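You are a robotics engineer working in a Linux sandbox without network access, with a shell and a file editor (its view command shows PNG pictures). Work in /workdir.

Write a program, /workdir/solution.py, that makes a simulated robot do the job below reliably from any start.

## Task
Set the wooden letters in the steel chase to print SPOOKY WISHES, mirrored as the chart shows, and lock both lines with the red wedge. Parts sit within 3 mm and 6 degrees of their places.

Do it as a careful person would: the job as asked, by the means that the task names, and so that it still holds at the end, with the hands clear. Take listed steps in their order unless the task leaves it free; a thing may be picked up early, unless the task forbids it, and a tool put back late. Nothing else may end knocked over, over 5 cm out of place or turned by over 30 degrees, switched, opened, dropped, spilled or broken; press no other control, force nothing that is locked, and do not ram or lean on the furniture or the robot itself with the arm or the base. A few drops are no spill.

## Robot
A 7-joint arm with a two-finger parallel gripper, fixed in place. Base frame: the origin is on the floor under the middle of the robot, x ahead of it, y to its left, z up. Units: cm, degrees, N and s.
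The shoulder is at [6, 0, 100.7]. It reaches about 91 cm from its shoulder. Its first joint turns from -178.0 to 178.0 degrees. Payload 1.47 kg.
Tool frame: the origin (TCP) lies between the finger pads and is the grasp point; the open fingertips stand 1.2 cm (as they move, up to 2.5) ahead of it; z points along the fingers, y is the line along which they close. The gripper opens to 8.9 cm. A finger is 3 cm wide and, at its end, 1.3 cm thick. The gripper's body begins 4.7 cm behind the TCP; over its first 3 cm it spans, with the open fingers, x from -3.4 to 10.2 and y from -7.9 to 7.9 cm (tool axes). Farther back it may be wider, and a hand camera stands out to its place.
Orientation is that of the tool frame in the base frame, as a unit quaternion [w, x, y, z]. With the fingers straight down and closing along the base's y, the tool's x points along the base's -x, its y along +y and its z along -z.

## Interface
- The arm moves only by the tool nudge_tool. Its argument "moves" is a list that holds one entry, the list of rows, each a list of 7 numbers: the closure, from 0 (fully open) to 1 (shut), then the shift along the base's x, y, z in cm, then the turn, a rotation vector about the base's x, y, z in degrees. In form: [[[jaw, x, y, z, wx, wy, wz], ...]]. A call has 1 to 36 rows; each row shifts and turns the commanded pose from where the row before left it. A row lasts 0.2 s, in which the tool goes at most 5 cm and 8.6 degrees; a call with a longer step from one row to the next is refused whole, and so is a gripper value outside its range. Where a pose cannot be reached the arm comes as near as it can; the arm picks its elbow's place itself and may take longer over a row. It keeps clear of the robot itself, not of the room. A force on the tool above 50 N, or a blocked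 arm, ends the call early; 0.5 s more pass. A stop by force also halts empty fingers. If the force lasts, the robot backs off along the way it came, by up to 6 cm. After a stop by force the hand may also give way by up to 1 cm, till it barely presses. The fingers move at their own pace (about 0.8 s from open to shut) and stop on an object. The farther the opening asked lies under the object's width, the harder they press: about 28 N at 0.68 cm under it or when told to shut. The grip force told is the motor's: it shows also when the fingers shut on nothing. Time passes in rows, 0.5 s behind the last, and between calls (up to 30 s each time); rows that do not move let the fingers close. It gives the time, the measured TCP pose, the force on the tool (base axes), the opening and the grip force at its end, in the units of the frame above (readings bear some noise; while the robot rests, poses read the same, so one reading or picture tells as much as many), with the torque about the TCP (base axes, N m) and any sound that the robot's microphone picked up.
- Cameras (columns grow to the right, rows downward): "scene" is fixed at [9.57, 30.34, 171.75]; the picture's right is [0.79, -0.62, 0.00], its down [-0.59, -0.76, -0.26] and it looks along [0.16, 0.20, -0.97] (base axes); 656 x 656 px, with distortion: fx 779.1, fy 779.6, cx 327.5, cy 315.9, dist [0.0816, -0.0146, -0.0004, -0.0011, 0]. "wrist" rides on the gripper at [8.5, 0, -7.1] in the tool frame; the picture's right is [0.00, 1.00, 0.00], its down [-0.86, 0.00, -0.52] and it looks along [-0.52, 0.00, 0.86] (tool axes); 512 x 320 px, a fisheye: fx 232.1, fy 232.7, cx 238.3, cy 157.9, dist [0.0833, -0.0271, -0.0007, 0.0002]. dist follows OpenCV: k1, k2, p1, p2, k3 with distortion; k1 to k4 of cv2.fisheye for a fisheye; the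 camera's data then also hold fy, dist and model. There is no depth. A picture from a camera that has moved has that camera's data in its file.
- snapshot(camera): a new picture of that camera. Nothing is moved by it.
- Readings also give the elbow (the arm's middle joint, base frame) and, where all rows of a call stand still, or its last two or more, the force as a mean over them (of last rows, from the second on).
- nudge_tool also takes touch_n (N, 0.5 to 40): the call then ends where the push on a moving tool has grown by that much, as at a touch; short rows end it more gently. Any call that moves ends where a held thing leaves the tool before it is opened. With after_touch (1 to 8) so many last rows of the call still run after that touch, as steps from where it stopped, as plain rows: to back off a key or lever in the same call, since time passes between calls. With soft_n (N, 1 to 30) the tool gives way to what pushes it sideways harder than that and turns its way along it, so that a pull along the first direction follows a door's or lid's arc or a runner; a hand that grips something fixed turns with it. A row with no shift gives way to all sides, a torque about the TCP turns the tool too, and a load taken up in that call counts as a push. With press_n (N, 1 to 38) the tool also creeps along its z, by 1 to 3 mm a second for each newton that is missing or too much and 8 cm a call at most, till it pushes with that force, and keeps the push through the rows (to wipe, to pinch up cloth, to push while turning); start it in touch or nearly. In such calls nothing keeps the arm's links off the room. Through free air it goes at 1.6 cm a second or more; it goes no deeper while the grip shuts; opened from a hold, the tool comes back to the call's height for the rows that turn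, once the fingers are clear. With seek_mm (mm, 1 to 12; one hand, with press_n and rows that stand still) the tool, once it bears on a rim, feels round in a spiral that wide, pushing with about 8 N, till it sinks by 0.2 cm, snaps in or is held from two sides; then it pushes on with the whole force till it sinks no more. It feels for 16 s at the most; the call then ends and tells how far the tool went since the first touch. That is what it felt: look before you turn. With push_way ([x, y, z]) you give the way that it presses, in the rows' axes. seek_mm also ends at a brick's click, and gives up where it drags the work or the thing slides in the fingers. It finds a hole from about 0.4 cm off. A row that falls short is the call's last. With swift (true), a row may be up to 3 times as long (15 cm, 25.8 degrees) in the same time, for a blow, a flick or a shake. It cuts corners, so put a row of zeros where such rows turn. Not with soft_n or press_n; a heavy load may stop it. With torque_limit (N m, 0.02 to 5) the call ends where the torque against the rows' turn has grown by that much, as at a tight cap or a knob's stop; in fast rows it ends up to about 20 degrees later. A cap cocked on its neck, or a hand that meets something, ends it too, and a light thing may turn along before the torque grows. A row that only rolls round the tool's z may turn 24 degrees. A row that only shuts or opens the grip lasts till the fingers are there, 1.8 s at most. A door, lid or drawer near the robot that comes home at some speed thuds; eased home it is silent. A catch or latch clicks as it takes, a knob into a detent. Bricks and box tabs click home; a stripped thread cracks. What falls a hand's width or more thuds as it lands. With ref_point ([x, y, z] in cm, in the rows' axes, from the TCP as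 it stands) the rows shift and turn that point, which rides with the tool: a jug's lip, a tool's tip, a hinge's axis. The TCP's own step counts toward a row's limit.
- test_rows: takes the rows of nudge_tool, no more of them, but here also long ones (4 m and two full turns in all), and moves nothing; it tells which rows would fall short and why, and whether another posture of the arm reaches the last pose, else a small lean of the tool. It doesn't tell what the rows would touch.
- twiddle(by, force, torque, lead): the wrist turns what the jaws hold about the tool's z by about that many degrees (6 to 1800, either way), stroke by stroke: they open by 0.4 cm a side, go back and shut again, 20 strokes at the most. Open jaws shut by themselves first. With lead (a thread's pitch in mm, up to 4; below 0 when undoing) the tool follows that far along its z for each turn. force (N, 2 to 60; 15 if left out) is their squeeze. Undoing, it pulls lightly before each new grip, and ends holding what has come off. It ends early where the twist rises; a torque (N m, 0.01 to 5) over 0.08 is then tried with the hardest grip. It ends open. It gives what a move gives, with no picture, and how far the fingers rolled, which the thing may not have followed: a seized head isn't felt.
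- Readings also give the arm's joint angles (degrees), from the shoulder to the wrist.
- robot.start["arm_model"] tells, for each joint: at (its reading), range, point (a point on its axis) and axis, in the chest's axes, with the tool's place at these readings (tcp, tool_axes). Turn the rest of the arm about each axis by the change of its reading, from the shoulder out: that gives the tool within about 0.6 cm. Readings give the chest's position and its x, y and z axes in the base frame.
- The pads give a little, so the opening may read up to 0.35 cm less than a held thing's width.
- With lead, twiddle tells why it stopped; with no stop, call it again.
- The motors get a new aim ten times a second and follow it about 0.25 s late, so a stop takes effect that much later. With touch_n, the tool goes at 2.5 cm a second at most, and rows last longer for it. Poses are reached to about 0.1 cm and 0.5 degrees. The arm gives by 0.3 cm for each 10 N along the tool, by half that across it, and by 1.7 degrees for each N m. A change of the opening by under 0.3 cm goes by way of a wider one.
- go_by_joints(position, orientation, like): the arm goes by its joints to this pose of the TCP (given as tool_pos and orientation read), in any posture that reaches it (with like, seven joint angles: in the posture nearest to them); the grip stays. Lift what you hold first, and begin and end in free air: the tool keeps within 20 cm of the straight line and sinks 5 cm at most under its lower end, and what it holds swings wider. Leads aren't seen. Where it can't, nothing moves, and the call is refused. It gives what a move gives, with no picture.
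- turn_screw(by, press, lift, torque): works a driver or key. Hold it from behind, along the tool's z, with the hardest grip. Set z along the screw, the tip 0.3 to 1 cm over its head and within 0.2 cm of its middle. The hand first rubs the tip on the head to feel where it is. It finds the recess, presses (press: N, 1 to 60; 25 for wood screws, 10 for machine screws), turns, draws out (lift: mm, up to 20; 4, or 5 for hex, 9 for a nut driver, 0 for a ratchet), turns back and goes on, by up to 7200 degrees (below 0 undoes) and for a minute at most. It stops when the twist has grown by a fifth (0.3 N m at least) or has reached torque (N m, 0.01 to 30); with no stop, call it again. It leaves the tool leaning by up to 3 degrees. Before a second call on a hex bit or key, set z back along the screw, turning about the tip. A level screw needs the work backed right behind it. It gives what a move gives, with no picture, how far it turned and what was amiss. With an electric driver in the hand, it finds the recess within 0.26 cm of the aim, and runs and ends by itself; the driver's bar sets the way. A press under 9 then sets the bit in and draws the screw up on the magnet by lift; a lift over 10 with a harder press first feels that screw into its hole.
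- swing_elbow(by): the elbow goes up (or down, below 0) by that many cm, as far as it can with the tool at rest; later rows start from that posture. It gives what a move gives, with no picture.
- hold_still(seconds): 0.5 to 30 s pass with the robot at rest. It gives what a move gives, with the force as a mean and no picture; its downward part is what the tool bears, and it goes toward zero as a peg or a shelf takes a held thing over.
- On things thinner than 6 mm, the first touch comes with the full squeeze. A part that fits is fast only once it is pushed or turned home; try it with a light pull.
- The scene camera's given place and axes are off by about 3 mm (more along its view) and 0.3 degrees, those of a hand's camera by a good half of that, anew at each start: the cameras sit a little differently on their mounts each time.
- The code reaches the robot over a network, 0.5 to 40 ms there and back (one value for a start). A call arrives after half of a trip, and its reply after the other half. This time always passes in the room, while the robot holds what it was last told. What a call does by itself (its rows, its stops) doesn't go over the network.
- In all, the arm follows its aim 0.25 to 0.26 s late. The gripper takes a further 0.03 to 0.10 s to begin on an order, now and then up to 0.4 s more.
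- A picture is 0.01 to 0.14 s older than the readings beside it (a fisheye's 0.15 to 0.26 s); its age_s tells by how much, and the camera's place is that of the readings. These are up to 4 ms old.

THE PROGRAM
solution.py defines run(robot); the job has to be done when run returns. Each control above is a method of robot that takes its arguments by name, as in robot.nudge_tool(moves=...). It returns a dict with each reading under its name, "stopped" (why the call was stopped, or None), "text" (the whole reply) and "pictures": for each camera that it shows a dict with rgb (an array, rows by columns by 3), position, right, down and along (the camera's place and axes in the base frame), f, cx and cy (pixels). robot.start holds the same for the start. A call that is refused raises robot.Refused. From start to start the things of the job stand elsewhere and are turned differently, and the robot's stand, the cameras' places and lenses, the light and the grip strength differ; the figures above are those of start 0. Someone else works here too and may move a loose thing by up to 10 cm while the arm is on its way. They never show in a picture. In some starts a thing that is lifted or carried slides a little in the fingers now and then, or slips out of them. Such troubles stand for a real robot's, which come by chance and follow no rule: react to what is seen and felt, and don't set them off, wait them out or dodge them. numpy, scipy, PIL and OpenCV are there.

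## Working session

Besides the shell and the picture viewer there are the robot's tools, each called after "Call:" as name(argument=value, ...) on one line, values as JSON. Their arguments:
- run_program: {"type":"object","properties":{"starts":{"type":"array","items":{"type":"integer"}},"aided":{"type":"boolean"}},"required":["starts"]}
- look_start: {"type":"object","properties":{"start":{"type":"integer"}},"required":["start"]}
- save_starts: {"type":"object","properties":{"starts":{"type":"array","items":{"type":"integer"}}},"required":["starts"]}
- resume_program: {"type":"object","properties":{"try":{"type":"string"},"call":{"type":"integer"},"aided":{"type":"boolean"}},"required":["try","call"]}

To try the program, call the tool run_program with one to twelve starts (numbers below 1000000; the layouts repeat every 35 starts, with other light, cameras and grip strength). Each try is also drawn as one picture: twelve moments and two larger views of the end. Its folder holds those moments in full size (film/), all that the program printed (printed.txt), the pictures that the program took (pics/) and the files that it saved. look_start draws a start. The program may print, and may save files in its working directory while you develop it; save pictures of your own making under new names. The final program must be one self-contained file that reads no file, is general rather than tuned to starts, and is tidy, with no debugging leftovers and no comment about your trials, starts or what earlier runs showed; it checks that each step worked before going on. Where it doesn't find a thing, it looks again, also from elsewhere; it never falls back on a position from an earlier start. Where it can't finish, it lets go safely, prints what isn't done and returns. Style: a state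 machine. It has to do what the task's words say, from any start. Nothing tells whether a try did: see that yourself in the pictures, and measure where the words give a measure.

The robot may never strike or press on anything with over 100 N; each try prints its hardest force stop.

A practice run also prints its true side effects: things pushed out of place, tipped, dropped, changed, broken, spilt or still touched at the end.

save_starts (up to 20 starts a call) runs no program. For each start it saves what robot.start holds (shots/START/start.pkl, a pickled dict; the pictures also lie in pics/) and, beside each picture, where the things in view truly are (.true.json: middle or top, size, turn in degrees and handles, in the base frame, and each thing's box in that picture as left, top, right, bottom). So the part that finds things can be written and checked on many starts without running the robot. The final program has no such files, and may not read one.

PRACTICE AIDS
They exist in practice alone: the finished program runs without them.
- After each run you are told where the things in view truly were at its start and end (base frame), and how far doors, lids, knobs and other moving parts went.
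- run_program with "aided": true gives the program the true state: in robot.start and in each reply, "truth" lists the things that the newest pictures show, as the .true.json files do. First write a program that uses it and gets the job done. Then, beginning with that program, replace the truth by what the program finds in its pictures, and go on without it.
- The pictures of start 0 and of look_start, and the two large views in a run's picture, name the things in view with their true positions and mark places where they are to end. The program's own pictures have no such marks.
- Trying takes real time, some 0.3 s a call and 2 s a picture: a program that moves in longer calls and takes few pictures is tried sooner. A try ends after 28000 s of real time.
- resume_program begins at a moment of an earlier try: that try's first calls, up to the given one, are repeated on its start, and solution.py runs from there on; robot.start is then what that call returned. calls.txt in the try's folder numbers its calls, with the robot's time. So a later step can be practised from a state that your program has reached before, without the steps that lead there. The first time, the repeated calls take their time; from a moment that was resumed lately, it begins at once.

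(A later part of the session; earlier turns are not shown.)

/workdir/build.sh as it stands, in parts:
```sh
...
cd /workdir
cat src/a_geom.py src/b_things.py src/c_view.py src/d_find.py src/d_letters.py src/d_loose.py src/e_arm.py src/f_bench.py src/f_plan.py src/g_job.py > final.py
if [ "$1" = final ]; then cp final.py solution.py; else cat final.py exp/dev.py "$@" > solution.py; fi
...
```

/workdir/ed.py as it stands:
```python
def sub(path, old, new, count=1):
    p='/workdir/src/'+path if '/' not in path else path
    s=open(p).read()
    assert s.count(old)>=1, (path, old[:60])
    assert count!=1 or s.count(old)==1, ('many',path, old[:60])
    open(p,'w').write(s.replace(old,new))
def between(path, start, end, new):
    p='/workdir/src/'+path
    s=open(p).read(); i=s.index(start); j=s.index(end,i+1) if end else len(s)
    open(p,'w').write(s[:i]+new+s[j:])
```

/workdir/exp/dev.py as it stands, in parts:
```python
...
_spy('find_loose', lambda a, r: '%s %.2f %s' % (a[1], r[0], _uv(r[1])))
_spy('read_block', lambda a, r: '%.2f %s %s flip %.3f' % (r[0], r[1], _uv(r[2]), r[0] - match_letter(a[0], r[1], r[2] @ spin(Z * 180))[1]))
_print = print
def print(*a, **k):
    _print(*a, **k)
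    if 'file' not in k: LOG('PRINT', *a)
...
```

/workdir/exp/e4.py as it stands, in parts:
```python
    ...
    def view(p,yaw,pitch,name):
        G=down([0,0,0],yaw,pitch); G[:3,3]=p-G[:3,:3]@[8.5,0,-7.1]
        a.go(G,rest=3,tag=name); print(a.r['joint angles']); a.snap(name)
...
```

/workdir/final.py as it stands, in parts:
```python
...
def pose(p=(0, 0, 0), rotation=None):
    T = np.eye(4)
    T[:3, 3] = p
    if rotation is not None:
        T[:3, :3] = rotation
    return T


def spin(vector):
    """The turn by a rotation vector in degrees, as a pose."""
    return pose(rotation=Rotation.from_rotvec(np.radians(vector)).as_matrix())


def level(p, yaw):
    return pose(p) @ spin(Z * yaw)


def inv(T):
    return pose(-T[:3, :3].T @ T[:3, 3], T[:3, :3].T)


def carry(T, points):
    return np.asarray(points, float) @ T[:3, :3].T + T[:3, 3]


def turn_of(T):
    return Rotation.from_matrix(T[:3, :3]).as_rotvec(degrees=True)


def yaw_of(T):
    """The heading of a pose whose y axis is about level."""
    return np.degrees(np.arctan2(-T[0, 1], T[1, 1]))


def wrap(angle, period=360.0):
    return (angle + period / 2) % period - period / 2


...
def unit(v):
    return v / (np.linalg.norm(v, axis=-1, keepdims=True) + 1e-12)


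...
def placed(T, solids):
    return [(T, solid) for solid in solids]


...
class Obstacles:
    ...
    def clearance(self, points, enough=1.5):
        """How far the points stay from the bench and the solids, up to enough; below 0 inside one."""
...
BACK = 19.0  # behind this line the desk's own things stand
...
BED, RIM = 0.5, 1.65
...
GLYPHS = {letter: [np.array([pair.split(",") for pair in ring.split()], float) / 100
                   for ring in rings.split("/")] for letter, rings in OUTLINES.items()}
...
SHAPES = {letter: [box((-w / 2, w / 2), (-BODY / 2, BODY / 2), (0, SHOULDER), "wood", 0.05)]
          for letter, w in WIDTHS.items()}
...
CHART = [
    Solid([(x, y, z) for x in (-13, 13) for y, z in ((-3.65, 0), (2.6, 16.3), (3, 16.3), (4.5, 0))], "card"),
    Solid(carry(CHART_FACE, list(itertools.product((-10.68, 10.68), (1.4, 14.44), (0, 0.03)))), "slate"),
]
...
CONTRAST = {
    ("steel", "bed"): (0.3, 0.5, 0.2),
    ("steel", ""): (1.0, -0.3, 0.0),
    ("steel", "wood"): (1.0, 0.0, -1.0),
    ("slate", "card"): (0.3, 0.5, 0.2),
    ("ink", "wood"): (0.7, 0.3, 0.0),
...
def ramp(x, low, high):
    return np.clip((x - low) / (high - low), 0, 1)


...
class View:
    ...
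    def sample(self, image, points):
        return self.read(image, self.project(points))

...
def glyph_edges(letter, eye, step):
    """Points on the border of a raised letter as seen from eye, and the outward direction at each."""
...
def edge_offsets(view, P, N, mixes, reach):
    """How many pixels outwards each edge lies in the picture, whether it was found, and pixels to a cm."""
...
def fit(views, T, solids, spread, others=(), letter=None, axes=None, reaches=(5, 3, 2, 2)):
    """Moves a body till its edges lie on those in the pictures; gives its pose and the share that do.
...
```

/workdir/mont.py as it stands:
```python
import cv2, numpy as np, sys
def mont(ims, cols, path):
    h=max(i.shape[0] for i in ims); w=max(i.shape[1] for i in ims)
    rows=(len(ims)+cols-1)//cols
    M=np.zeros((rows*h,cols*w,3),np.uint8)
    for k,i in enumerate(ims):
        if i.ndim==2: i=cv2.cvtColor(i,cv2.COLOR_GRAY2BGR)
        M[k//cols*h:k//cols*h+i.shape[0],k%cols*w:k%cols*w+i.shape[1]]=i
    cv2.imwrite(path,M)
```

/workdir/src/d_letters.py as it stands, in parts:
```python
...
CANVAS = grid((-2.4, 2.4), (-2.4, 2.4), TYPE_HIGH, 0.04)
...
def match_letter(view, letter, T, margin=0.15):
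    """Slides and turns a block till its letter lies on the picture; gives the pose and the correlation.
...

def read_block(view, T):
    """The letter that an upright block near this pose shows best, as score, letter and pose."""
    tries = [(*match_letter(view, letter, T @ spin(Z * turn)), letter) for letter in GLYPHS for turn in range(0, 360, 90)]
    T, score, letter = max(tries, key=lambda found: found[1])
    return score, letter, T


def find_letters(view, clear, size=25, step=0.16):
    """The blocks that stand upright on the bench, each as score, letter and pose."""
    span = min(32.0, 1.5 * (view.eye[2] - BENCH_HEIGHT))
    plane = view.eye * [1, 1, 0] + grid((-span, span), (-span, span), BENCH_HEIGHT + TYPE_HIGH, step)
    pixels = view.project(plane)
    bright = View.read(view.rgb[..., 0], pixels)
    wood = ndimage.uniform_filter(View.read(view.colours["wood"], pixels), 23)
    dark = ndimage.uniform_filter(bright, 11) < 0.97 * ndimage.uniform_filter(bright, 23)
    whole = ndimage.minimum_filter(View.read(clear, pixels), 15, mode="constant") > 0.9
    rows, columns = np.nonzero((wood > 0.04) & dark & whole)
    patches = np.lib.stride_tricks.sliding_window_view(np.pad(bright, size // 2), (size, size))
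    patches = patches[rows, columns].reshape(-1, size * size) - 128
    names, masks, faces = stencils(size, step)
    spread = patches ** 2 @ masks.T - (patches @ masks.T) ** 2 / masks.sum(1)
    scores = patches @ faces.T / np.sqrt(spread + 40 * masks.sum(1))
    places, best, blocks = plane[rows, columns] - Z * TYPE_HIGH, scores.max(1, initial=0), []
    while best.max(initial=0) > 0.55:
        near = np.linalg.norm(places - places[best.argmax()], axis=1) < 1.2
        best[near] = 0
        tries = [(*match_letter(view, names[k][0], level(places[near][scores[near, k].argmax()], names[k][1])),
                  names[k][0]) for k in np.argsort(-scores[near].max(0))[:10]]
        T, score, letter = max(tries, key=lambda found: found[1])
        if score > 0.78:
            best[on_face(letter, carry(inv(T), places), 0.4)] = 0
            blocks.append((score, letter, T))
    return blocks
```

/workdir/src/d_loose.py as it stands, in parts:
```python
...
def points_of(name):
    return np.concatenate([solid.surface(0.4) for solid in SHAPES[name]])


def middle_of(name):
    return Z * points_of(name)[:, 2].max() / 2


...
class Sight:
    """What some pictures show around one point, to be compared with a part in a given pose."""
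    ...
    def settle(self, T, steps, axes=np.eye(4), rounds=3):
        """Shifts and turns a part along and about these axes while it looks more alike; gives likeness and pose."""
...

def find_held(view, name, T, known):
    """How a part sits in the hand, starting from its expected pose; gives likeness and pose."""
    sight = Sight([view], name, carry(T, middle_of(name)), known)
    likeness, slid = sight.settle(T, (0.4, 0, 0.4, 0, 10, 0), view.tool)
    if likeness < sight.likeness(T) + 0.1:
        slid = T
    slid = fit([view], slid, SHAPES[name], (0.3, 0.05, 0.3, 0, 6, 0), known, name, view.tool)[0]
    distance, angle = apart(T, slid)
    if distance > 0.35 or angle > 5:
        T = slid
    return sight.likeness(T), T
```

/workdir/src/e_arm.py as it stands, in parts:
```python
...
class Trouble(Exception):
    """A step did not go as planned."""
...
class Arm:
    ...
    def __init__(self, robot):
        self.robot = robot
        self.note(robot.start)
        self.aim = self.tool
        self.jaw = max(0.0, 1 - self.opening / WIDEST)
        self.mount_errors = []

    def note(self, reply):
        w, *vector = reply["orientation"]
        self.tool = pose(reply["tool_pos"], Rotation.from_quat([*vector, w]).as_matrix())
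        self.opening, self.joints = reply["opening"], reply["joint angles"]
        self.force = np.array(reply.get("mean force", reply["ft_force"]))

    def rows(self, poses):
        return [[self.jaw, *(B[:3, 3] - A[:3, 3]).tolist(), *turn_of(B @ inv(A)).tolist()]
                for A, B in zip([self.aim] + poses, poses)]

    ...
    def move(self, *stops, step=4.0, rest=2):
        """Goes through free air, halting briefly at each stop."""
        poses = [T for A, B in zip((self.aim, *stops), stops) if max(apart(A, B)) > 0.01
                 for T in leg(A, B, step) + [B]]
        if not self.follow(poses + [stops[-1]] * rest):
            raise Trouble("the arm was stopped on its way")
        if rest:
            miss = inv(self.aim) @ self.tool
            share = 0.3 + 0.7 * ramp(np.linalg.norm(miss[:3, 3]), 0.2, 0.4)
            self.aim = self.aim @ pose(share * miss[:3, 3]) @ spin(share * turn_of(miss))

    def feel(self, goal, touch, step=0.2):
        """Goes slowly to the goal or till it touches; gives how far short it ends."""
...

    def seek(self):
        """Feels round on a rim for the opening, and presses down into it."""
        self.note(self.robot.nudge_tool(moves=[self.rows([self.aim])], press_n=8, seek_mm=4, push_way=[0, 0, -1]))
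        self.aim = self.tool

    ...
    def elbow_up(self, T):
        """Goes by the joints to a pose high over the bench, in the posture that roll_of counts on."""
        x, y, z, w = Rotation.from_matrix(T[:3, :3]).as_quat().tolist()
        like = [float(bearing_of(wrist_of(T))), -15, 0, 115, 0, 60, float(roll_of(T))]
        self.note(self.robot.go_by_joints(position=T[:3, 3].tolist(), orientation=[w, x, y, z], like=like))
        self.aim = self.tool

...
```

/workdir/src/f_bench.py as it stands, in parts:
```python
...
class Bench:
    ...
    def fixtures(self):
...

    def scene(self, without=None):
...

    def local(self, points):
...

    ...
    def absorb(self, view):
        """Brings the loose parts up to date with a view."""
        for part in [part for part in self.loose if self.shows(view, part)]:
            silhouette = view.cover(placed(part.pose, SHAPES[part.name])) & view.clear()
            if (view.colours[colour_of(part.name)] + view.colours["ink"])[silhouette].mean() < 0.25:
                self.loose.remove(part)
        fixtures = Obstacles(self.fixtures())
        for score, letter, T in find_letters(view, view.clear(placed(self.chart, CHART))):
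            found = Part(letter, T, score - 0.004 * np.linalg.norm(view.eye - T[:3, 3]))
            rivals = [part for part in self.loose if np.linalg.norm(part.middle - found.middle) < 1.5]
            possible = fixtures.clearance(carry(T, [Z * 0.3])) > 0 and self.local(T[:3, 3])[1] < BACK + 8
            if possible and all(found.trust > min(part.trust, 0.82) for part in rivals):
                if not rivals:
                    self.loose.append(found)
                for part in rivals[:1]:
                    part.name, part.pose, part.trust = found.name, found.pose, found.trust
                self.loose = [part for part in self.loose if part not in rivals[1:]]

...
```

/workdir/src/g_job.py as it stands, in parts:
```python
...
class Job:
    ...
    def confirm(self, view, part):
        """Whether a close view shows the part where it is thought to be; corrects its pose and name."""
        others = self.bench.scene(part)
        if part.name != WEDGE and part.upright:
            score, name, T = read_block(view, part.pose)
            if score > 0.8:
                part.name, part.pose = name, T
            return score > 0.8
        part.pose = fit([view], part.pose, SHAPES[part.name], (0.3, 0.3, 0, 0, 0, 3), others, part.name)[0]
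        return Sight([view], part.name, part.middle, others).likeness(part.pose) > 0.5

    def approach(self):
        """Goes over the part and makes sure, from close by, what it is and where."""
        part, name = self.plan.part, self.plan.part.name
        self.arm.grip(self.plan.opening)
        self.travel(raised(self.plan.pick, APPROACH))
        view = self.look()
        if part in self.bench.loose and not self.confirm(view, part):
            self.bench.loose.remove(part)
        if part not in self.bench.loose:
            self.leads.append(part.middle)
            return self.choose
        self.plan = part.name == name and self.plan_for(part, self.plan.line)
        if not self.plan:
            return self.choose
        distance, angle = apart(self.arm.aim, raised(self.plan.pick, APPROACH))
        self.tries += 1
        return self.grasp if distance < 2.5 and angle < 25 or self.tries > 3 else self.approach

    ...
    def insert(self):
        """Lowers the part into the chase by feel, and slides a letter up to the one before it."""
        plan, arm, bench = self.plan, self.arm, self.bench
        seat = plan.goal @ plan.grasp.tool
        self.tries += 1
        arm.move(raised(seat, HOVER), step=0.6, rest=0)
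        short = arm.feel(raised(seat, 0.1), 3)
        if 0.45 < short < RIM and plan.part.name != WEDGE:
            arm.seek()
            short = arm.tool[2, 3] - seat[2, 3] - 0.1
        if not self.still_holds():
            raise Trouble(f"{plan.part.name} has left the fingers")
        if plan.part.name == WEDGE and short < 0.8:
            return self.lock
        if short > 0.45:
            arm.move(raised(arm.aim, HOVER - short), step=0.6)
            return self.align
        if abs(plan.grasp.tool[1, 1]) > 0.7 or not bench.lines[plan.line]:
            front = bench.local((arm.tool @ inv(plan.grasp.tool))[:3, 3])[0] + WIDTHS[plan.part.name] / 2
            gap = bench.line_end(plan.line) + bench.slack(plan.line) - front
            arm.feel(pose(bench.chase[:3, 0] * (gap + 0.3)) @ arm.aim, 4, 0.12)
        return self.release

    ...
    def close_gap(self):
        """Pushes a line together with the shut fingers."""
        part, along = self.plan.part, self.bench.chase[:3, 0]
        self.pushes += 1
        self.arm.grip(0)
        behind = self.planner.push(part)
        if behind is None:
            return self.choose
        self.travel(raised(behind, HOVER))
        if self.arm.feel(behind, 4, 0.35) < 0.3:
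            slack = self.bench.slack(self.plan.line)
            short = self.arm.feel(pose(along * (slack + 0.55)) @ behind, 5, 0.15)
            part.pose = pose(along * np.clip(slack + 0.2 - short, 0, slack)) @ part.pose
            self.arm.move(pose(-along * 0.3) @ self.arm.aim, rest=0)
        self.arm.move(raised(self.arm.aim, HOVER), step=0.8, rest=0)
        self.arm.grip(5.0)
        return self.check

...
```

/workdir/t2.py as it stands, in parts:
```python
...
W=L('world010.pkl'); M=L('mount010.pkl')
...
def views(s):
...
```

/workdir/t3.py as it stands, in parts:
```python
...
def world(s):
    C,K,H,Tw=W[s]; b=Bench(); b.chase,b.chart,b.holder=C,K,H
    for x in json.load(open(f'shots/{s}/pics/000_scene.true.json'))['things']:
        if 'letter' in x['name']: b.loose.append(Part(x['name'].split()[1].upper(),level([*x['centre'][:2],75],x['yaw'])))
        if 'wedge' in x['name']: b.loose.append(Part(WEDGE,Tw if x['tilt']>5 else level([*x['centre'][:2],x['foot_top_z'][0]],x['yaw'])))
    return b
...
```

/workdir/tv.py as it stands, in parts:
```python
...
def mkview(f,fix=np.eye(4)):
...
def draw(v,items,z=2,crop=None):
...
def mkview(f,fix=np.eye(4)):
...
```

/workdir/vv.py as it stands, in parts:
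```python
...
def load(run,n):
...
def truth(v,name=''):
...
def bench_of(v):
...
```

View /workdir/m.png

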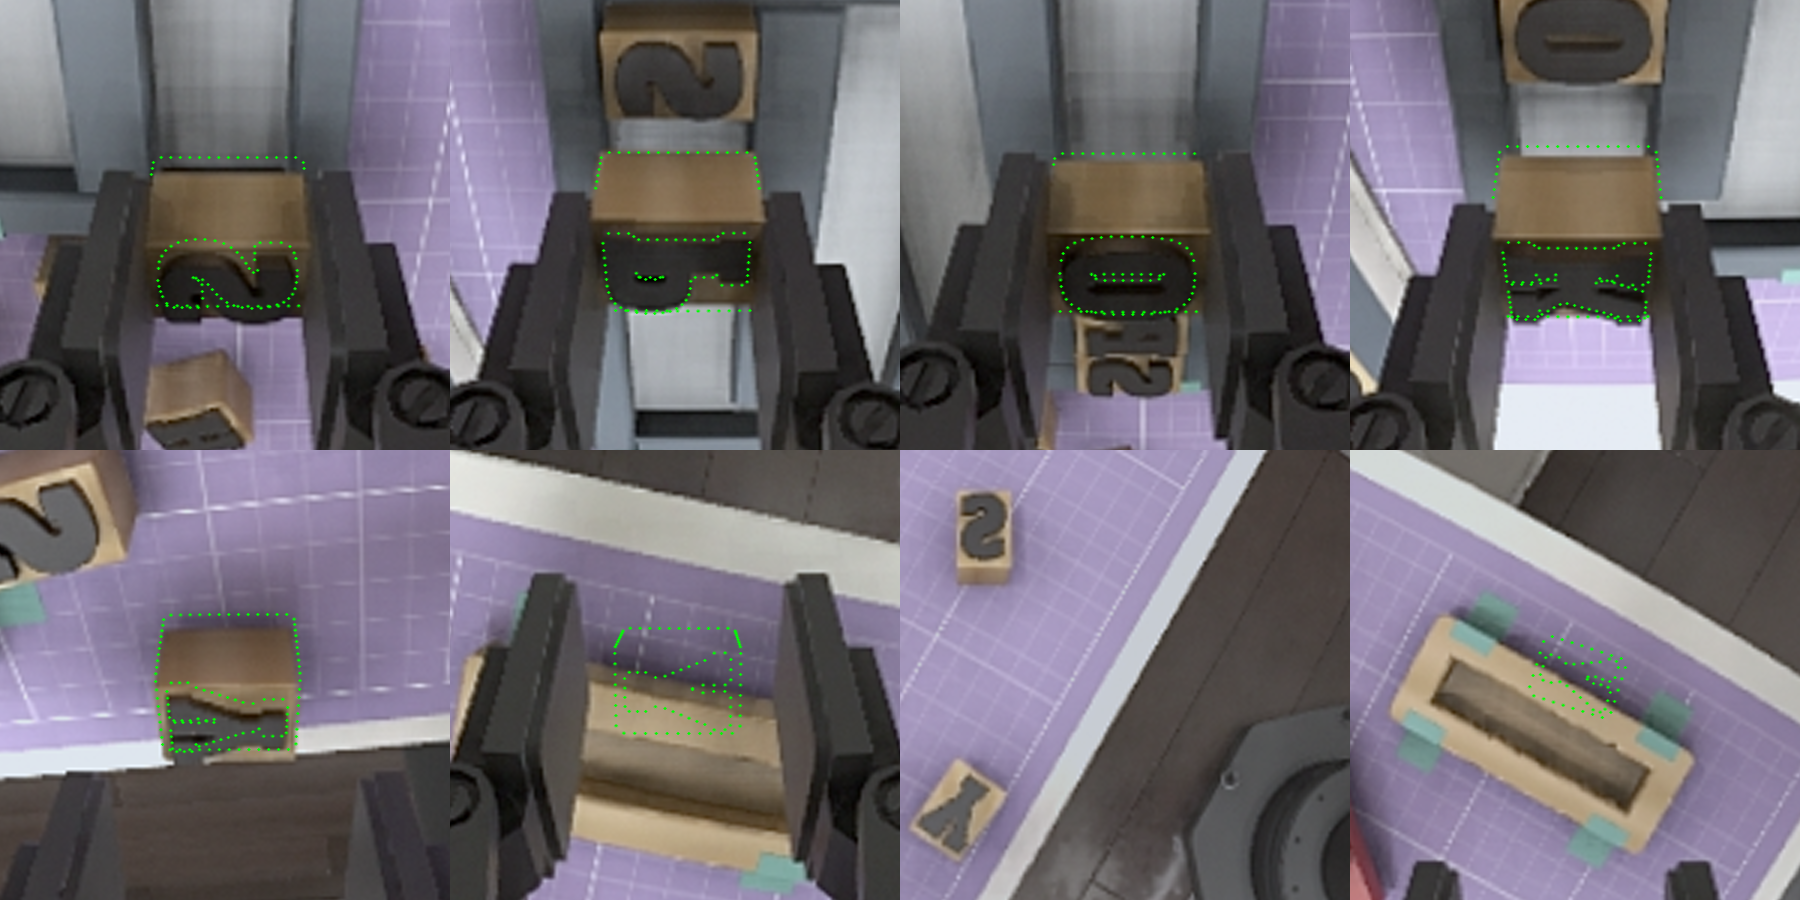

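```bash
cd /workdir && sed -n '/^APPROACH S/,/^ALIGN/p' runs/013_start0/log.txt | cut -c1-110 | head -14;  sed -n '/#129 /,/#140 /p' runs/013_start0/log.txt | cut -c1-110 | grep '#\|plan'
cat > t4.py <<'EOF'
from vv import *
for n,mg in ((29,.15),(29,-.05),(9,.15),(9,-.05),(15,.15),(15,-.05)):
    v=load('013_start0',n); (nm,P,_),G,goal,line=v.c['plan']
    r=sorted([(match_letter(v,l,P@spin(Z*a),mg)[1],l,a) for l in GLYPHS for a in (0,90,180,270)],reverse=True)
    T,s=match_letter(v,nm,P,mg); T2,s2=match_letter(v,nm,T,mg)
    T3,sh=fit([v],T2,SHAPES[nm],(.3,.3,0,0,0,3),(),nm)
    tr=min(truth(v,'letter'),key=lambda x:np.linalg.norm(x['centre']-P[:3,3]))
    print(n,mg,[(round(a,3),b,c) for a,b,c in r[:3]],round(s2,2),T[:2,3],T2[:2,3],T3[:2,3],round(sh,2),tr['centre'],round(yaw_of(T2),1),round(yaw_of(T3),1),tr['yaw'])
EOF
python t4.py
```

```text
APPROACH S
    #25 56s n1  [33.13  6.81 13.01] yaw -90.2 tilt 175 F [-0. -0.  0.] op 4.14 J [140  74  -9]  
    #26 60s n18  [28.18 -5.32  6.55] yaw -179.7 tilt 180 F [-0. -0.  1.] op 4.14 J [121  50  77]  
    #27 view 9 
      read_block 0.93 S [28.43 -5.47 -0.  ] yaw -179.8 tilt 0 flip 0.005
  plan S [28.43 -5.47 -0.  ] yaw -179.8 tilt 0 | G [-0.   0.   3.6] yaw -0.0 tilt 0.0 op 4.2 | goal [5.74 2.35
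GRASP S
    #29 63s n6  [28.36 -5.59  6.65] yaw -179.7 tilt 180 F [ 0. -0.  1.] op 4.14 J [120  50  77]  
    #30 66s n9 5 [28.63 -5.51  3.5 ] yaw -179.7 tilt 180 F [0. 0. 1.] op 4.14 J [124  47  74]  
    #31 68s n1  [28.6  -5.52  3.5 ] yaw -179.8 tilt 180 F [ 1. -1.  0.] op 2.8 J [124  47  74]  
    #32 69s n5  [28.51 -5.47  6.57] yaw -179.8 tilt 180 F [-0. -0.  1.] op 2.8 J [120  51  76]  
BRING S
    #33 75s n28  [5.74 2.22 6.73] yaw -0.2 tilt 180 F [ 0. -0. -0.] op 2.8 J [152  63 -70]  
ALIGN S
    #129 view 25 
  plan K [21.83  7.56 -0.  ] yaw 100.4 tilt 0 | G [-0.14  0.    3.81] yaw -180.0 tilt 10.0 op 4.2 | goal [-2.5
    #131 239s n1  [-2.41  2.43  6.66] yaw 0.2 tilt 170 F [-0.  0.  1.] op 4.24 J [147  64 -73]  
    #132 243s n18  [21.88  7.64  6.89] yaw -79.8 tilt 170 F [ 0. -0.  1.] op 4.24 J [131  85 -11]  
    #133 view 26 
  plan K [21.81  7.63 -0.  ] yaw 99.9 tilt 0 | G [-0.14  0.    3.81] yaw -180.0 tilt 10.0 op 4.2 | goal [-2.55
    #135 246s n6  [21.78  7.57  6.77] yaw -80.2 tilt 170 F [-0. -0. -0.] op 4.24 J [131  85 -11]  
    #136 249s n9 5 [21.71  7.66  4.02] yaw -80.2 tilt 170 F [-0.  1.  0.] op 4.24 J [131  82 -11]  
    #137 250s n1  [21.71  7.67  4.05] yaw -80.2 tilt 170 F [-0.  0.  0.] op 2.81 J [131  82 -11]  
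    #138 252s n5  [21.72  7.52  6.97] yaw -80.2 tilt 170 F [-0. -0. -1.] op 2.81 J [132  85 -10]  
    #139 257s n20  [-2.75  2.39  7.27] yaw -179.8 tilt 170 F [-0.  0. -0.] op 2.81 J [125  74 102]  
    #140 view 27 
29 0.15 [(0.764, 'Y', 0), (0.746, 'I', 180), (0.745, 'I', 0)] 0.76 [20.96 52.88] [20.95 52.88] [20.91 52.86] 0.7 [21.0, 52.9, 76.2] 39.6 39.3 39.0
29 -0.05 [(0.903, 'Y', 0), (0.762, 'I', 0), (0.756, 'I', 180)] 0.9 [20.96 52.89] [20.96 52.89] [20.91 52.86] 0.72 [21.0, 52.9, 76.2] 38.8 39.2 39.0
9 0.15 [(0.929, 'S', 0), (0.924, 'S', 180), (0.871, 'O', 180)] 0.93 [32.17 42.91] [32.17 42.9 ] [32.15 42.96] 0.95 [32.0, 42.9, 76.2] 135.2 135.1 135.0
9 -0.05 [(0.876, 'S', 0), (0.866, 'S', 180), (0.804, 'O', 180)] 0.87 [32.17 42.91] [32.17 42.91] [32.15 42.96] 0.95 [32.0, 42.9, 76.2] 135.4 135.1 135.0
15 0.15 [(0.885, 'O', 0), (0.885, 'O', 180), (0.784, 'S', 0)] 0.89 [37.88 64.16] [37.88 64.16] [37.88 64.18] 0.96 [37.9, 64.2, 76.2] 137.8 139.6 -40.0
15 -0.05 [(0.855, 'O', 180), (0.855, 'O', 0), (0.65, 'S', 0)] 0.85 [37.88 64.16] [37.88 64.16] [37.88 64.18] 0.96 [37.9, 64.2, 76.2] 137.9 139.6 -40.0
```

```bash
cd /workdir && cat > t5.py <<'EOF'
from t2 import *
def stats(v,T):
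    out=[]
    for mg in (.15,0.0):
        r=[match_letter(v,'S',T@spin(Z*a),mg) for a in (0,180)]
        out.append(np.log((1-r[1][1]**2)/(1-r[0][1]**2)))
    e=[]
    for T2,_ in r:
        eye=carry(inv(T2),v.eye); p,n=glyph_edges('S',eye,0.08)
        P,N=carry(T2,p),n@T2[:3,:3].T
        off,found,scale=edge_offsets(v,P,N,np.tile(CONTRAST['ink','wood'],(len(p),1)),2)
        J=np.c_[N[:,:2],np.cross(P-T2[:3,3],N)[:,2],np.ones(len(P)),np.sum(N*(P-T2[:3,3]-Z*2.2),1)]*scale[:,None]
        w=found*1.
        for _ in range(5):
            c=np.linalg.lstsq(J*w[:,None],off*w,rcond=None)[0]; res=off-J@c; w=found/np.sqrt(1+(res/.4)**2)
        e.append(np.where(found,np.log1p((res/.25)**2),3).mean())
    return out+[e[1]-e[0]]
R=[]
for s,(C,K,H,_) in W.items():
    for v in views(s):
        clear=v.clear(placed(K,CHART))
        for l,c,yaw in truth(s):
            T=level([*c[:2],75],yaw); off=v.eye-c
            if l=='S' and v.sample(clear,carry(T,CANVAS[::20,::20])).min()>.9 and np.linalg.norm(off)<36 and unit(off)[2]>.7:
                T,sc=match_letter(v,l,T)
                if sc>.8: R.append(stats(v,T))
R=np.array(R); print(len(R),(R>0).mean(0),R.mean(0),R.std(0))
for run in ('011_start0','013_start0'):
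  Q=[]
  for f in sorted(glob.glob(f'runs/{run}/v*.pkl'))[:110]:
    v=load(run,int(f[-7:-4]))
    if v.c['chart'] is None: continue
    clear=v.clear(placed(v.c['chart'],CHART))
    for x in truth(v,'letter s'):
        c=np.array(x['centre']); T=level([*c[:2],x['foot_top_z'][0]],x['yaw']); off=v.eye-c
        if c[2]<76.4 and v.sample(clear,carry(T,CANVAS[30:-30:10,30:-30:10])).min()>.9 and np.linalg.norm(off)<26 and unit(off)[2]>.6:
            T,sc=match_letter(v,'S',T)
            if sc>.8: Q.append([np.linalg.norm(off),np.degrees(np.arccos(unit(off)[2]))]+stats(v,T))
  Q=np.array(Q)
  for lo,hi in((0,17),(17,22),(22,26)):
    q=Q[(Q[:,0]>lo)&(Q[:,0]<=hi)]
    if len(q): print(run,lo,len(q),(q[:,2:]>0).mean(0),q.mean(0),q[:,2:].std(0))
EOF
python t5.py
```

```text
100 [0.81 0.99 0.98] [0.1  0.2  0.16] [0.11 0.12 0.08]Traceback (most recent call last):
  File "/workdir/t5.py", line 34, in <module>
    for x in truth(v,'letter s'):
             ~~~~~^^^^^^^^^^^^^^
TypeError: truth() takes 1 positional argument but 2 were given
```

```bash
cd /workdir && sed -i "s/for x in truth(v,'letter s'):/for x in vv.truth(v,'letter s'):/; s/^from t2 import \*/from t2 import *\nimport vv/; s/^for s,(C,K,H,_) in W.items():/for s,(C,K,H,_) in []:/; s/^R=np.array(R).*//" t5.py && python t5.py
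```

```text
011_start0 0 8 [1. 1. 1.] [15.15 34.33  0.13  0.16  0.47] [0.04 0.06 0.05]
011_start0 22 8 [0.75 1.   1.  ] [24.65 12.58  0.07  0.14  0.29] [0.09 0.07 0.09]
013_start0 0 83 [1. 1. 1.] [13.56 33.78  0.07  0.1   0.42] [0.03 0.02 0.12]
013_start0 17 1 [0. 1. 1.] [18.16 46.89 -0.02  0.03  0.1 ] [0. 0. 0.]
013_start0 22 81 [0.57 1.   1.  ] [25.01 17.47  0.12  0.18  0.29] [0.16 0.1  0.06]
```

```bash
cd /workdir && sed -i "s/    return out+\[e\[1\]-e\[0\]\]/    sh=[fit([v],T2,SHAPES['S'],(.2,.2,0,0,0,2),(),'S',reaches=(2,2))[1] for T2,_ in r]\n    return out[1:]+[e[1]-e[0],sh[0]-sh[1],sh[0]]/; s/\[:110\]/[:60]/" t5.py && python t5.py
```

```text
011_start0 0 2 [1. 1. 1. 1.] [15.22 34.66  0.23  0.44  0.08  0.94] [0.01 0.04 0.05 0.03]
011_start0 22 8 [1.   1.   0.25 1.  ] [24.65 12.58  0.14  0.29  0.    0.99] [0.07 0.09 0.01 0.02]
013_start0 0 33 [1.   1.   0.82 1.  ] [13.58 33.    0.1   0.42  0.03  0.88] [0.02 0.12 0.04 0.04]
013_start0 17 1 [1. 1. 0. 1.] [18.16 46.89  0.03  0.1  -0.01  0.81] [0. 0. 0. 0.]
013_start0 22 32 [1.   1.   0.28 1.  ] [24.9  17.72  0.18  0.29  0.    0.99] [0.09 0.06 0.01 0.01]
```

```bash
cd /workdir && python - <<'EOF'
from ed import *
between('d_letters.py','def read_block','def find_letters','''def read_block(view, T):
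    """The letter that an upright block near this pose shows best, as score, letter and pose."""
    tries = [(*match_letter(view, letter, T @ spin(Z * turn), 0), letter)
             for letter in GLYPHS for turn in range(0, 360, 90)]
    T, score, letter = max(tries, key=lambda found: found[1])
    return score, letter, T


''')
between('d_loose.py','def find_held',None,'''def find_held(view, name, T, known):
    """How a part sits in the hand, starting from its expected pose; gives likeness and pose."""
    sight = Sight([view], name, carry(T, middle_of(name)), known)
    likeness, T = sight.settle(T, (0.3, 0, 0, 0, 0, 0), view.tool)
    starts = [view.tool @ pose(Z * depth) @ spin(Y * turn) @ inv(view.tool) @ T
              for depth in (0, 0.5) for turn in (0, -20, 20)]
    better, slid = max((sight.settle(start, (0.3, 0, 0.3, 0, 8, 0), view.tool) for start in starts), key=lambda found: found[0])
    T, spread = (slid, (0.2, 0, 0.2, 0, 3, 0)) if better > likeness + 0.06 else (T, (0.2, 0, 0, 0, 0, 0))
    T = fit([view], T, SHAPES[name], spread, known, name, view.tool)[0]
    return sight.likeness(T), T


''')
sub('e_arm.py','''            share = 0.3 + 0.7 * ramp(np.linalg.norm(miss[:3, 3]), 0.2, 0.4)
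            self.aim = self.aim @ pose(share * miss[:3, 3]) @ spin(share * turn_of(miss))
''','''            self.aim = self.aim @ pose(self.doubt * miss[:3, 3]) @ spin(self.doubt * turn_of(miss))
            self.doubt = max(0.15, self.doubt / 2)
''')
sub('e_arm.py','''        self.note(robot.start)
        self.aim = self.tool
''','''        self.note(robot.start)
        self.take_over()
''')
sub('e_arm.py','''    def rows(self, poses):''','''    def take_over(self):
        """Aims from where the tool is; doubt is how much of the next miss at rest goes into the aim."""
        self.aim, self.doubt = self.tool, 0.8

    def rows(self, poses):''')
sub('e_arm.py','''                self.aim = self.tool
                return False''','''                self.take_over()
                return False''')
sub('e_arm.py','''push_way=[0, 0, -1]))
        self.aim = self.tool''','''push_way=[0, 0, -1]))
        self.take_over()''')
sub('e_arm.py','''like=like))
        self.aim = self.tool''','''like=like))
        self.take_over()''')
sub('f_bench.py','''            possible = fixtures.clearance(carry(T, [Z * 0.3])) > 0 and self.local(T[:3, 3])[1] < BACK + 8
''','''            core = carry(T, 0.6 * points_of(letter) + 0.3 * Z)
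            possible = fixtures.clearance(core) > 0 and self.local(T[:3, 3])[1] < BACK + 8
''')
sub('g_job.py','''            if score > 0.8:
                part.name, part.pose = name, T
            return score > 0.8
''','''            if score > 0.72:
                part.name, part.pose = name, T
            return score > 0.72
''')
sub('g_job.py','''            self.leads.append(part.middle)
            return self.choose
        self.plan = part.name''','''            self.leads.append(part.middle)
            self.planner.failed.append(self.plan.pick)
            raise Trouble(f"{name} is not where it was seen")
        self.plan = part.name''')
sub('g_job.py','''            short = self.arm.feel(pose(along * (slack + 0.55)) @ behind, 5, 0.15)
            part.pose = pose(along * np.clip(slack + 0.2 - short, 0, slack)) @ part.pose
''','''            short = self.arm.feel(pose(along * (slack + 1.3)) @ behind, 5, 0.15)
            part.pose = pose(along * np.clip(slack + 0.8 - short, 0, slack)) @ part.pose
''')
sub('g_job.py','if 0.45 < short < RIM','if 0.55 < short < RIM')
sub('g_job.py','if short > 0.45:','if short > 0.55:')
sub('g_job.py','(gap + 0.3)) @ arm.aim','(gap + 0.5)) @ arm.aim')
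EOF
cat > t4.py <<'EOF'
from vv import *
for run,ns in (('013_start0',(10,13,16,23,27)),('011_start0',(12,13,14,15))):
  for n in ns:
    v=load(run,n); (nm,P,_),G,goal,line=v.c['plan']; b=bench_of(v); b.loose=[p for p in b.loose if not np.allclose(p.pose,P)]
    T=v.tool@inv(G); s=Sight([v],nm,carry(T,Z),b.scene()); l0=s.settle(T,(.3,0,0,0,0,0),v.tool)[0]; l1,T1=s.settle(T,(.3,0,.3,0,8,0),v.tool)
    t=time.time(); l,T2=find_held(v,nm,T,b.scene()); print(n,nm,round(l0,2),round(l1,2),round(l,2),(inv(T)@T2)[:3,3],turn_of(inv(T)@T2),round(time.time()-t,1))
EOF
python t4.py; ./build.sh
```

```text
10 S 0.85 0.85 0.83 [ 0.37 -0.    0.  ] [ 0. -0. -0.] 0.3
13 P 0.82 0.83 0.79 [ 0.03 -0.    0.  ] [0. 0. 0.] 0.2
16 O 0.81 0.81 0.79 [0.   0.07 0.03] [-0.  0. -0.] 0.3
23 O 0.79 0.8 0.79 [ 0.17 -0.    0.  ] [ 0. -0. -0.] 0.3
27 K 0.77 0.78 0.79 [-0.2  -0.    0.03] [ 0. -0.  0.] 0.2
12 S 0.77 0.78 0.75 [-0.   -0.05  0.  ] [-0.  0.  0.] 0.3
13 S 0.76 0.76 0.76 [0. 0. 0.] [-0.  0. -0.] 0.2
14 S 0.77 0.77 0.76 [-0. -0. -0.] [-0.  0. -0.] 0.2
15 S 0.76 0.76 0.75 [-0. -0. -0.] [-0. -0.  0.] 0.4
1705 final.py
```

Call:
run_program(starts=[0], aided=true)

```text
start 0: the program ran to its end; ended at 539 s after 294 calls; force stops 0; side effects: none; picture: runs/014_start0/film.png
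truly, at the start (base frame, cm): letter s block middle [32.0, 42.9, 76.2], turned 135.0 degrees; letter p block middle [39.2, 52.6, 76.2], turned 106.0 degrees; letter o block middle [37.9, 64.2, 76.2], turned -40.0 degrees; letter o block middle [37.2, 40.9, 76.2], turned -156.0 degrees; letter k block middle [36.4, 56.6, 76.2], turned 55.0 degrees; letter y block middle [21.0, 52.9, 76.2], turned 39.0 degrees; letter w block middle [53.0, 49.0, 76.2], turned 176.0 degrees; letter i block middle [35.3, 68.5, 76.2], turned 122.0 degrees; letter s block middle [22.5, 58.1, 76.2], turned 51.0 degrees; letter h block middle [28.0, 56.5, 76.2], turned 158.0 degrees; letter e block middle [32.7, 61.2, 76.2], turned 66.0 degrees; letter s block middle [30.0, 49.5, 76.2], turned 74.0 degrees; locking wedge middle [44.2, 48.1, 77.0], turned 93.0 degrees
truly, at the end (base frame, cm): letter s block middle [21.7, 64.0, 76.7], turned -45.0 degrees; letter p block middle [20.4, 65.3, 76.7], turned -45.0 degrees; letter o block middle [19.0, 66.8, 76.7], turned -45.0 degrees; letter o block middle [17.5, 68.3, 76.7], turned -45.0 degrees; letter k block middle [16.0, 69.8, 76.7], turned -45.0 degrees; letter y block middle [14.4, 71.5, 76.7], turned -45.0 degrees; letter w block middle [17.9, 61.1, 76.7], turned -45.0 degrees; letter i block middle [16.4, 62.7, 76.7], turned 135.0 degrees; letter s block middle [15.3, 63.8, 76.7], turned -45.0 degrees; letter h block middle [13.8, 65.3, 76.7], turned 135.0 degrees; letter e block middle [12.3, 66.8, 76.7], turned -44.0 degrees; letter s block middle [11.0, 68.1, 76.7], turned -45.0 degrees; locking wedge middle [11.4, 71.1, 77.5], turned 135.0 degrees; type chart middle [20.7, 79.4, 83.1], turned -35.0 degrees; pen pot middle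 [48.4, 67.5, 79.9], turned 135.0 degrees; swing lid middle [49.1, 88.0, 88.7], turned to 0.0 degrees (shut 0.0, open 80.0)
truly, parts that move: desk lamp switch slides from 0 (shut) to 2 (open) mm: -0 at the start, -0 to -0 on the way, -0 at the end; swing lid turns from 0 (shut) to 80 (open) degrees: 0 at the start, 0 to 0 on the way, 0 at the end
SPOOKY WISHES is set and locked.
time 539 calls 294 views 52
```

```bash
cd /workdir && ./lg.sh
```

```text
/workdir/runs/014_start0
 locat surve missing ['wedge'] searc[wedge 0.85] missing []
#23 S [0.88S f-0.031]|0 align[0.85 moved [ 0.16 -0.    0.  ] [ 0. -0. -0.]] inser check(-0.00)
#41 P [0.95P]|0 align[0.76 moved [ 0.03 -0.   -0.  ] [0. 0. 0.]] inser check(0.08)
#59 O [0.87O]x20 align inser check(2.29) close check(-0.03)
#89 O [0.85O]|0 align[0.78 moved [ 0.11 -0.   -0.  ] [ 0. -0.  0.]] inser check(0.25) close check(-0.05)
#120 K [0.94K]|10 align[0.80 moved [-0.14 -0.    0.03] [ 0. -0. -0.]] inser* check(-0.00)
#139 Y [0.86Y]|10 align[0.79 moved [-0.19 -0.    0.03] [0. 0. 0.]] inser check(0.12)
#158 W [0.87W]|10 align[0.82 moved [-0.01  0.    0.  ] [-0. -0. -0.]] inser check(-0.03)
#178 I [0.91I]|20 align[0.85 moved [-0.2  -0.    0.07] [0. 0. 0.]] inser check(-0.05)
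#199 S [0.87S f-0.000]|0 align[0.76 moved [-0.05  0.   -0.  ] [-0.  0.  0.]] inser check(0.12)
#217 H [0.92H]|0 align[0.78 moved [-0.02  0.    0.  ] [-0.  0. -0.]] inser check(-0.03)
#235 E [0.90E]|0 align[0.78 moved [-0.17 -0.    0.  ] [ 0. -0.  0.]] inser check(-0.08)
#253 S [0.94S f-0.004]|0 align[0.76 moved [-0.04 -0.   -0.  ] [ 0.  0. -0.]] inser check(-0.03)
#271 wedge |10 align[0.92 moved [ 0.15 -0.   -0.21] [ 0.   -0.28 -0.  ]] inser lock check inspe retir <<#294 SPOOKY WISHES is set and locked.>> <<#294 time 539 calls 294 views 52>>
```

View /workdir/runs/014_start0/film.png

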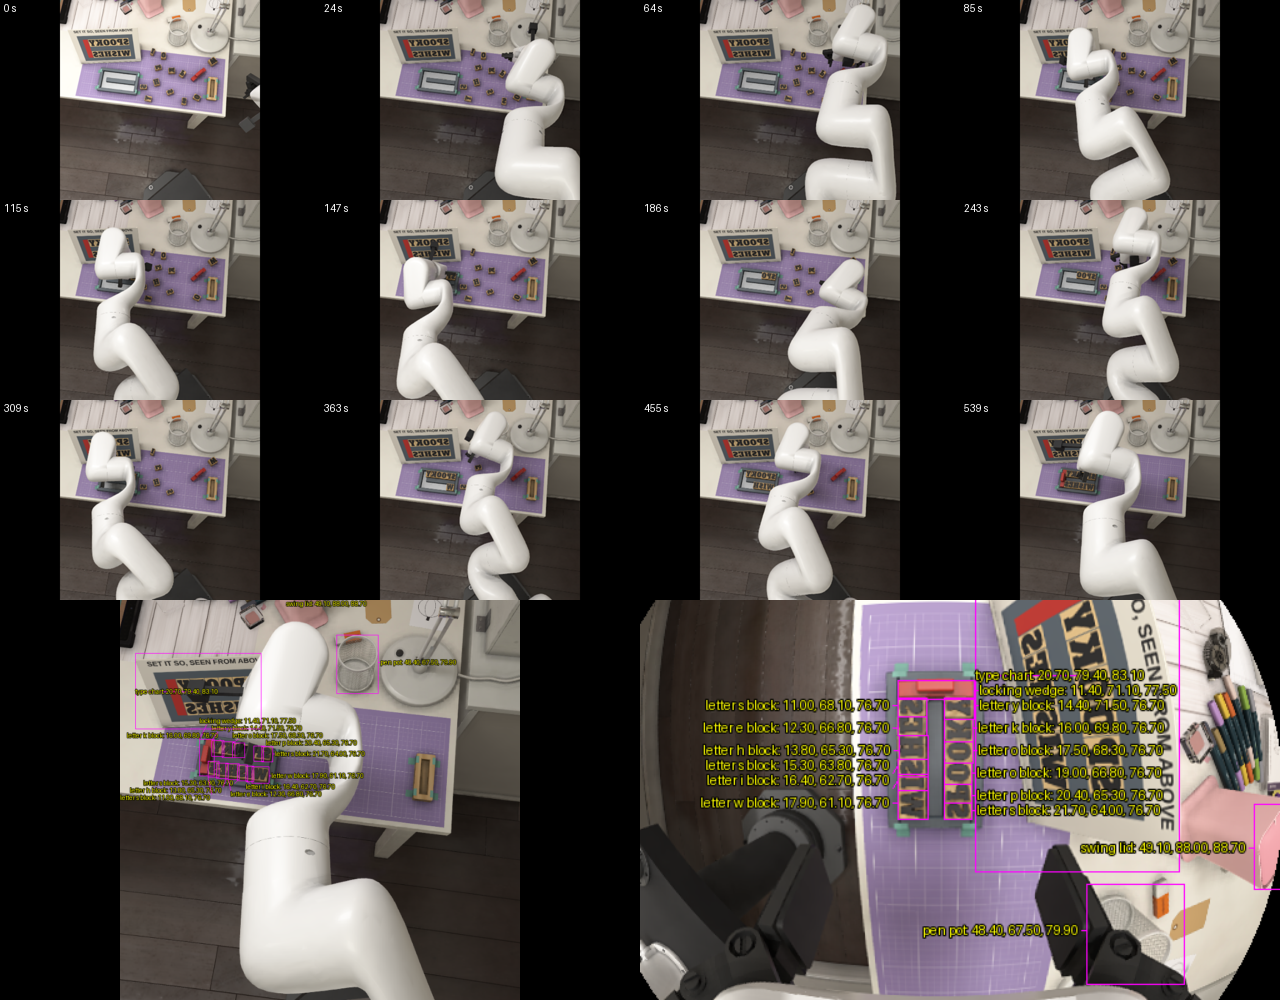

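```bash
cd /workdir && sed -n '/^APPROACH wedge/,$p' runs/014_start0/log.txt | cut -c1-170 | grep -v view
```

```text
APPROACH wedge
    #273 503s n1  [-4.82 -2.2   7.23] yaw 179.8 tilt 180 F [-0.  0.  0.] op 5.01 J [111  83 109]  
    #274 509s n24  [32.86  7.24  8.11] yaw -41.8 tilt 170 F [-1.  1. -0.] op 5.01 J [122  61 -76]  
  plan wedge [33.06  7.04 -0.  ] yaw 137.9 tilt 0 | G [-0.3   0.    5.15] yaw -0.0 tilt 10.0 op 5.0 | goal [-6.17 -0.    0.5 ] yaw 0.0 tilt 0 True cpu 0.8
GRASP wedge
    #277 511s n6  [32.74  7.4   8.12] yaw -41.8 tilt 170 F [ 0. -1.  0.] op 5.01 J [122  61 -75]  
    #278 514s n9 5 [32.79  7.25  5.24] yaw -41.9 tilt 170 F [1. 0. 0.] op 5.01 J [124  58 -77]  
    #279 515s n1  [32.79  7.24  5.26] yaw -41.9 tilt 170 F [-1.  1. -0.] op 3.63 J [124  58 -77]  
    #280 517s n5  [32.75  7.29  8.35] yaw -41.9 tilt 170 F [-0.  0. -0.] op 3.63 J [122  60 -76]  
BRING wedge
    #281 521s n17  [-6.78 -0.07  8.54] yaw 0.1 tilt 170 F [ 0. -0. -0.] op 3.63 J [134  71 -71]  
ALIGN wedge
      find_held 0.92 moved [ 0.15 -0.   -0.21] [ 0.   -0.28 -0.  ]
  plan wedge [-6.17  0.08  3.15] yaw 0.2 tilt 0 | G [-0.43  0.    5.36] yaw 0.0 tilt 10.3 op 0.0 | goal [-6.17  0.    0.5 ] yaw 0.0 tilt 0 True cpu 0.5
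INSERT wedge
    #284 522s n2  [-6.63  0.05  8.81] yaw 0.2 tilt 170 F [ 0. -0.  0.] op 3.63 J [134  71 -71]  
    #285 526s n14 3 [-6.43  0.19  6.17] yaw 0.2 tilt 170 F [1. 0. 0.] op 3.63 J [135  69 -72]  
LOCK wedge
    #286 529s n11 20 [-6.42  0.08  5.69] yaw 0.5 tilt 170 F [ 5. -4. 10.] op 3.63 J [135  68 -72]  
RELEASE wedge
    #287 530s n1  [-6.49  0.16  5.73] yaw 0.5 tilt 170 F [-0.  0. -0.] op 4.21 J [135  68 -72]  
    #288 532s n7  [-6.6  -0.01  8.11] yaw -0.0 tilt 170 F [ 0. -0.  0.] op 4.21 J [134  71 -71]  
CHECK wedge
CHOOSE wedge
  plan wedge [-5.97  0.09  0.5 ] yaw -0.1 tilt 0 | G [-0.43  0.    5.36] yaw 0.0 tilt 10.3 op 0.0 | goal [-6.15  0.09  0.5 ] yaw -0.1 tilt 0 True cpu 0.0
INSPECT wedge
    #290 534s n1  [-6.56  0.09  8.09] yaw -0.1 tilt 170 F [-1. -0.  0.] op 8.84 J [134  71 -71]  
    #292 536s n9  [ 5.26  0.1  14.36] yaw 0.2 tilt 158 F [-0.  1. -0.] op 8.84 J [130  65 -93]  
RETIRE wedge
    #294 539s n7  [ 5.37  0.17 22.07] yaw 0.1 tilt 158 F [-1. -0.  1.] op 8.84 J [128  72 -87]  
PRINT SPOOKY WISHES is set and locked.
```

```bash
cd /workdir && sed -i 's/r\[2\] @ spin(Z \* 180))\[1\]/r[2] @ spin(Z * 180), 0)[1]/' exp/dev.py && rm -rf runs/014_start0/pics && python t3.py | tail -12; python - <<'EOF'
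from t3 import *
for s in (1,5,15,25,32):
    b=world(s); print(s,b.chase[:3,3],round(yaw_of(b.chase)),'chart',b.local(b.chart[:3,3])[:2],round(wrap(yaw_of(b.chart)-yaw_of(b.chase))),[b.local(carry(b.chart,[x,-3.65,0]))[:2].round(1) for x in (-13,13)])
EOF
```

```text
1 S|10 h3, P|0 h5, O|0 h5, O|10 h5, K|10 h5, Yx10 h3, W|0 h3, I|0 h5, S|30 h5, H|0 h5, E|0 h5, S|20 h5, w|0 h5 8
3 S|0 h3, P|0 h5, O|0 h5 i4, O|0 h5, K|0 h5, Y|-10 h5, W|0 h3, I|0 h5, S|0 h5, H|20 h5, E|0 h5, S|0 h5 i2, w|10 h5 7
4 Sx0 h3, P>matx20 h6, P|0 h5, O|10 h5, O|10 h5, K|10 h5, Y|-20 h5, W|0 h6, I|0 h5, S|0 h5, H|0 h5, E|0 h5, S|0 h5, wx10 h5 12
5 S|-10 h3 i3, P|-10 h5, O|30 h5, O|60 h5, Kx0 h5, Yx10 h-1, W|0 h3, I|10 h5, S|0 h5, H|0 h5, E|20 h5, S|0 h5, w|0 h5 11
15 Sx10 h3, Px0 h3, Ox20 h5, Ox0 h3, Kx0 h3, Y>mat|20 h-1, Yx0 h3, W|0 h3, I|0 h5 i2, S|0 h5, H|-20 h5 i2, E|0 h5, Sx0 h5, w|0 h5 23
19 Sx20 h3, P|0 h5, O|0 h5, O|0 h5, Kx10 h5, Yx20 h3, W|0 h3, I|0 h5, S|0 h5, H|30 h5, E|0 h5, S|0 h5, w|10 h5 9
20 S|0 h3 i1, P|0 h5, O|0 h5 i3, O|0 h5, Kx0 h3, Y|0 h5 i1, W|0 h3, I|0 h5 i2, S|0 h5, H|0 h5, E|0 h5, S|0 h5, w>mat|60 h6, w|-10 h5 8
22 S|0 h3, P|10 h5, O|20 h5, O|10 h5, K|-20 h5, Y>matx20 h3, Y|20 h5, W|0 h3, I|0 h5, S|0 h5, H|0 h5, Ex10 h5, S|30 h5, w|20 h5 9
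25 Sx0 h3, P>matx30 h4, Px10 h3, Ox20 h3, Ox0 h3, K|0 h5, Y|0 h6 i1, W|0 h3, I|0 h5, S|0 h5, Hx20 h5, E|0 h5, S|0 h5, w|0 h5 18
26 S|0 h3, P|-10 h5, O|0 h5, O|0 h5, K|0 h5, Y|0 h5, W|0 h3, I|0 h5 i1, S|10 h5, H|0 h5, E|0 h5, S|10 h5, w|0 h5 10
29 S|0 h3, P|0 h5, O|0 h5, O|20 h5, K|0 h5, Y|0 h5 i4, W|0 h3, I|0 h5, S|0 h5, H|0 h5, Ex30 h5, S|0 h5, w|0 h5 10
32 S NONE 8
[-24.37 -24.37  87.58] [-24.37 -24.37  87.58]
[906, 1188] 216 652 608
-143.70964013046515 -142.5
-177.86462760819802 -154.1
-78.7861823215255 -78.9
1 [30.01 59.68 75.  ] -45 chart [-10.57  10.67] 6 [array([-23.1,   5.6]), array([2.7, 8.4])]
5 [12.3  63.15 75.  ] -45 chart [-10.5   10.07] 1 [array([-23.4,   6.2]), array([2.6, 6.7])]
15 [12.25 56.13 75.  ] -45 chart [-7.36  9.8 ] 0 [array([-20.4,   6.2]), array([5.6, 6.2])]
25 [19.4  63.21 75.  ] -45 chart [-5.79 11.89] -11 [array([-19.2,  10.7]), array([6.3, 5.9])]
32 [63.43 26.03 75.  ] -90 chart [-0.59 14.18] -26 [array([-13.9,  16.5]), array([9.6, 5.3])]
```

```bash
cd /workdir && python - <<'EOF'
from tv import *
ims=[]
for s in (32,5,15,25):
    v=mkview(f'runs/010_start{s}/s1.pkl'); im=draw(v,[],1.4); cv2.putText(im,str(s),(5,20),0,.7,(0,255,255),2); ims.append(im)
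mont(ims,2,'m.png')
EOF
```

```text
(no output)
```

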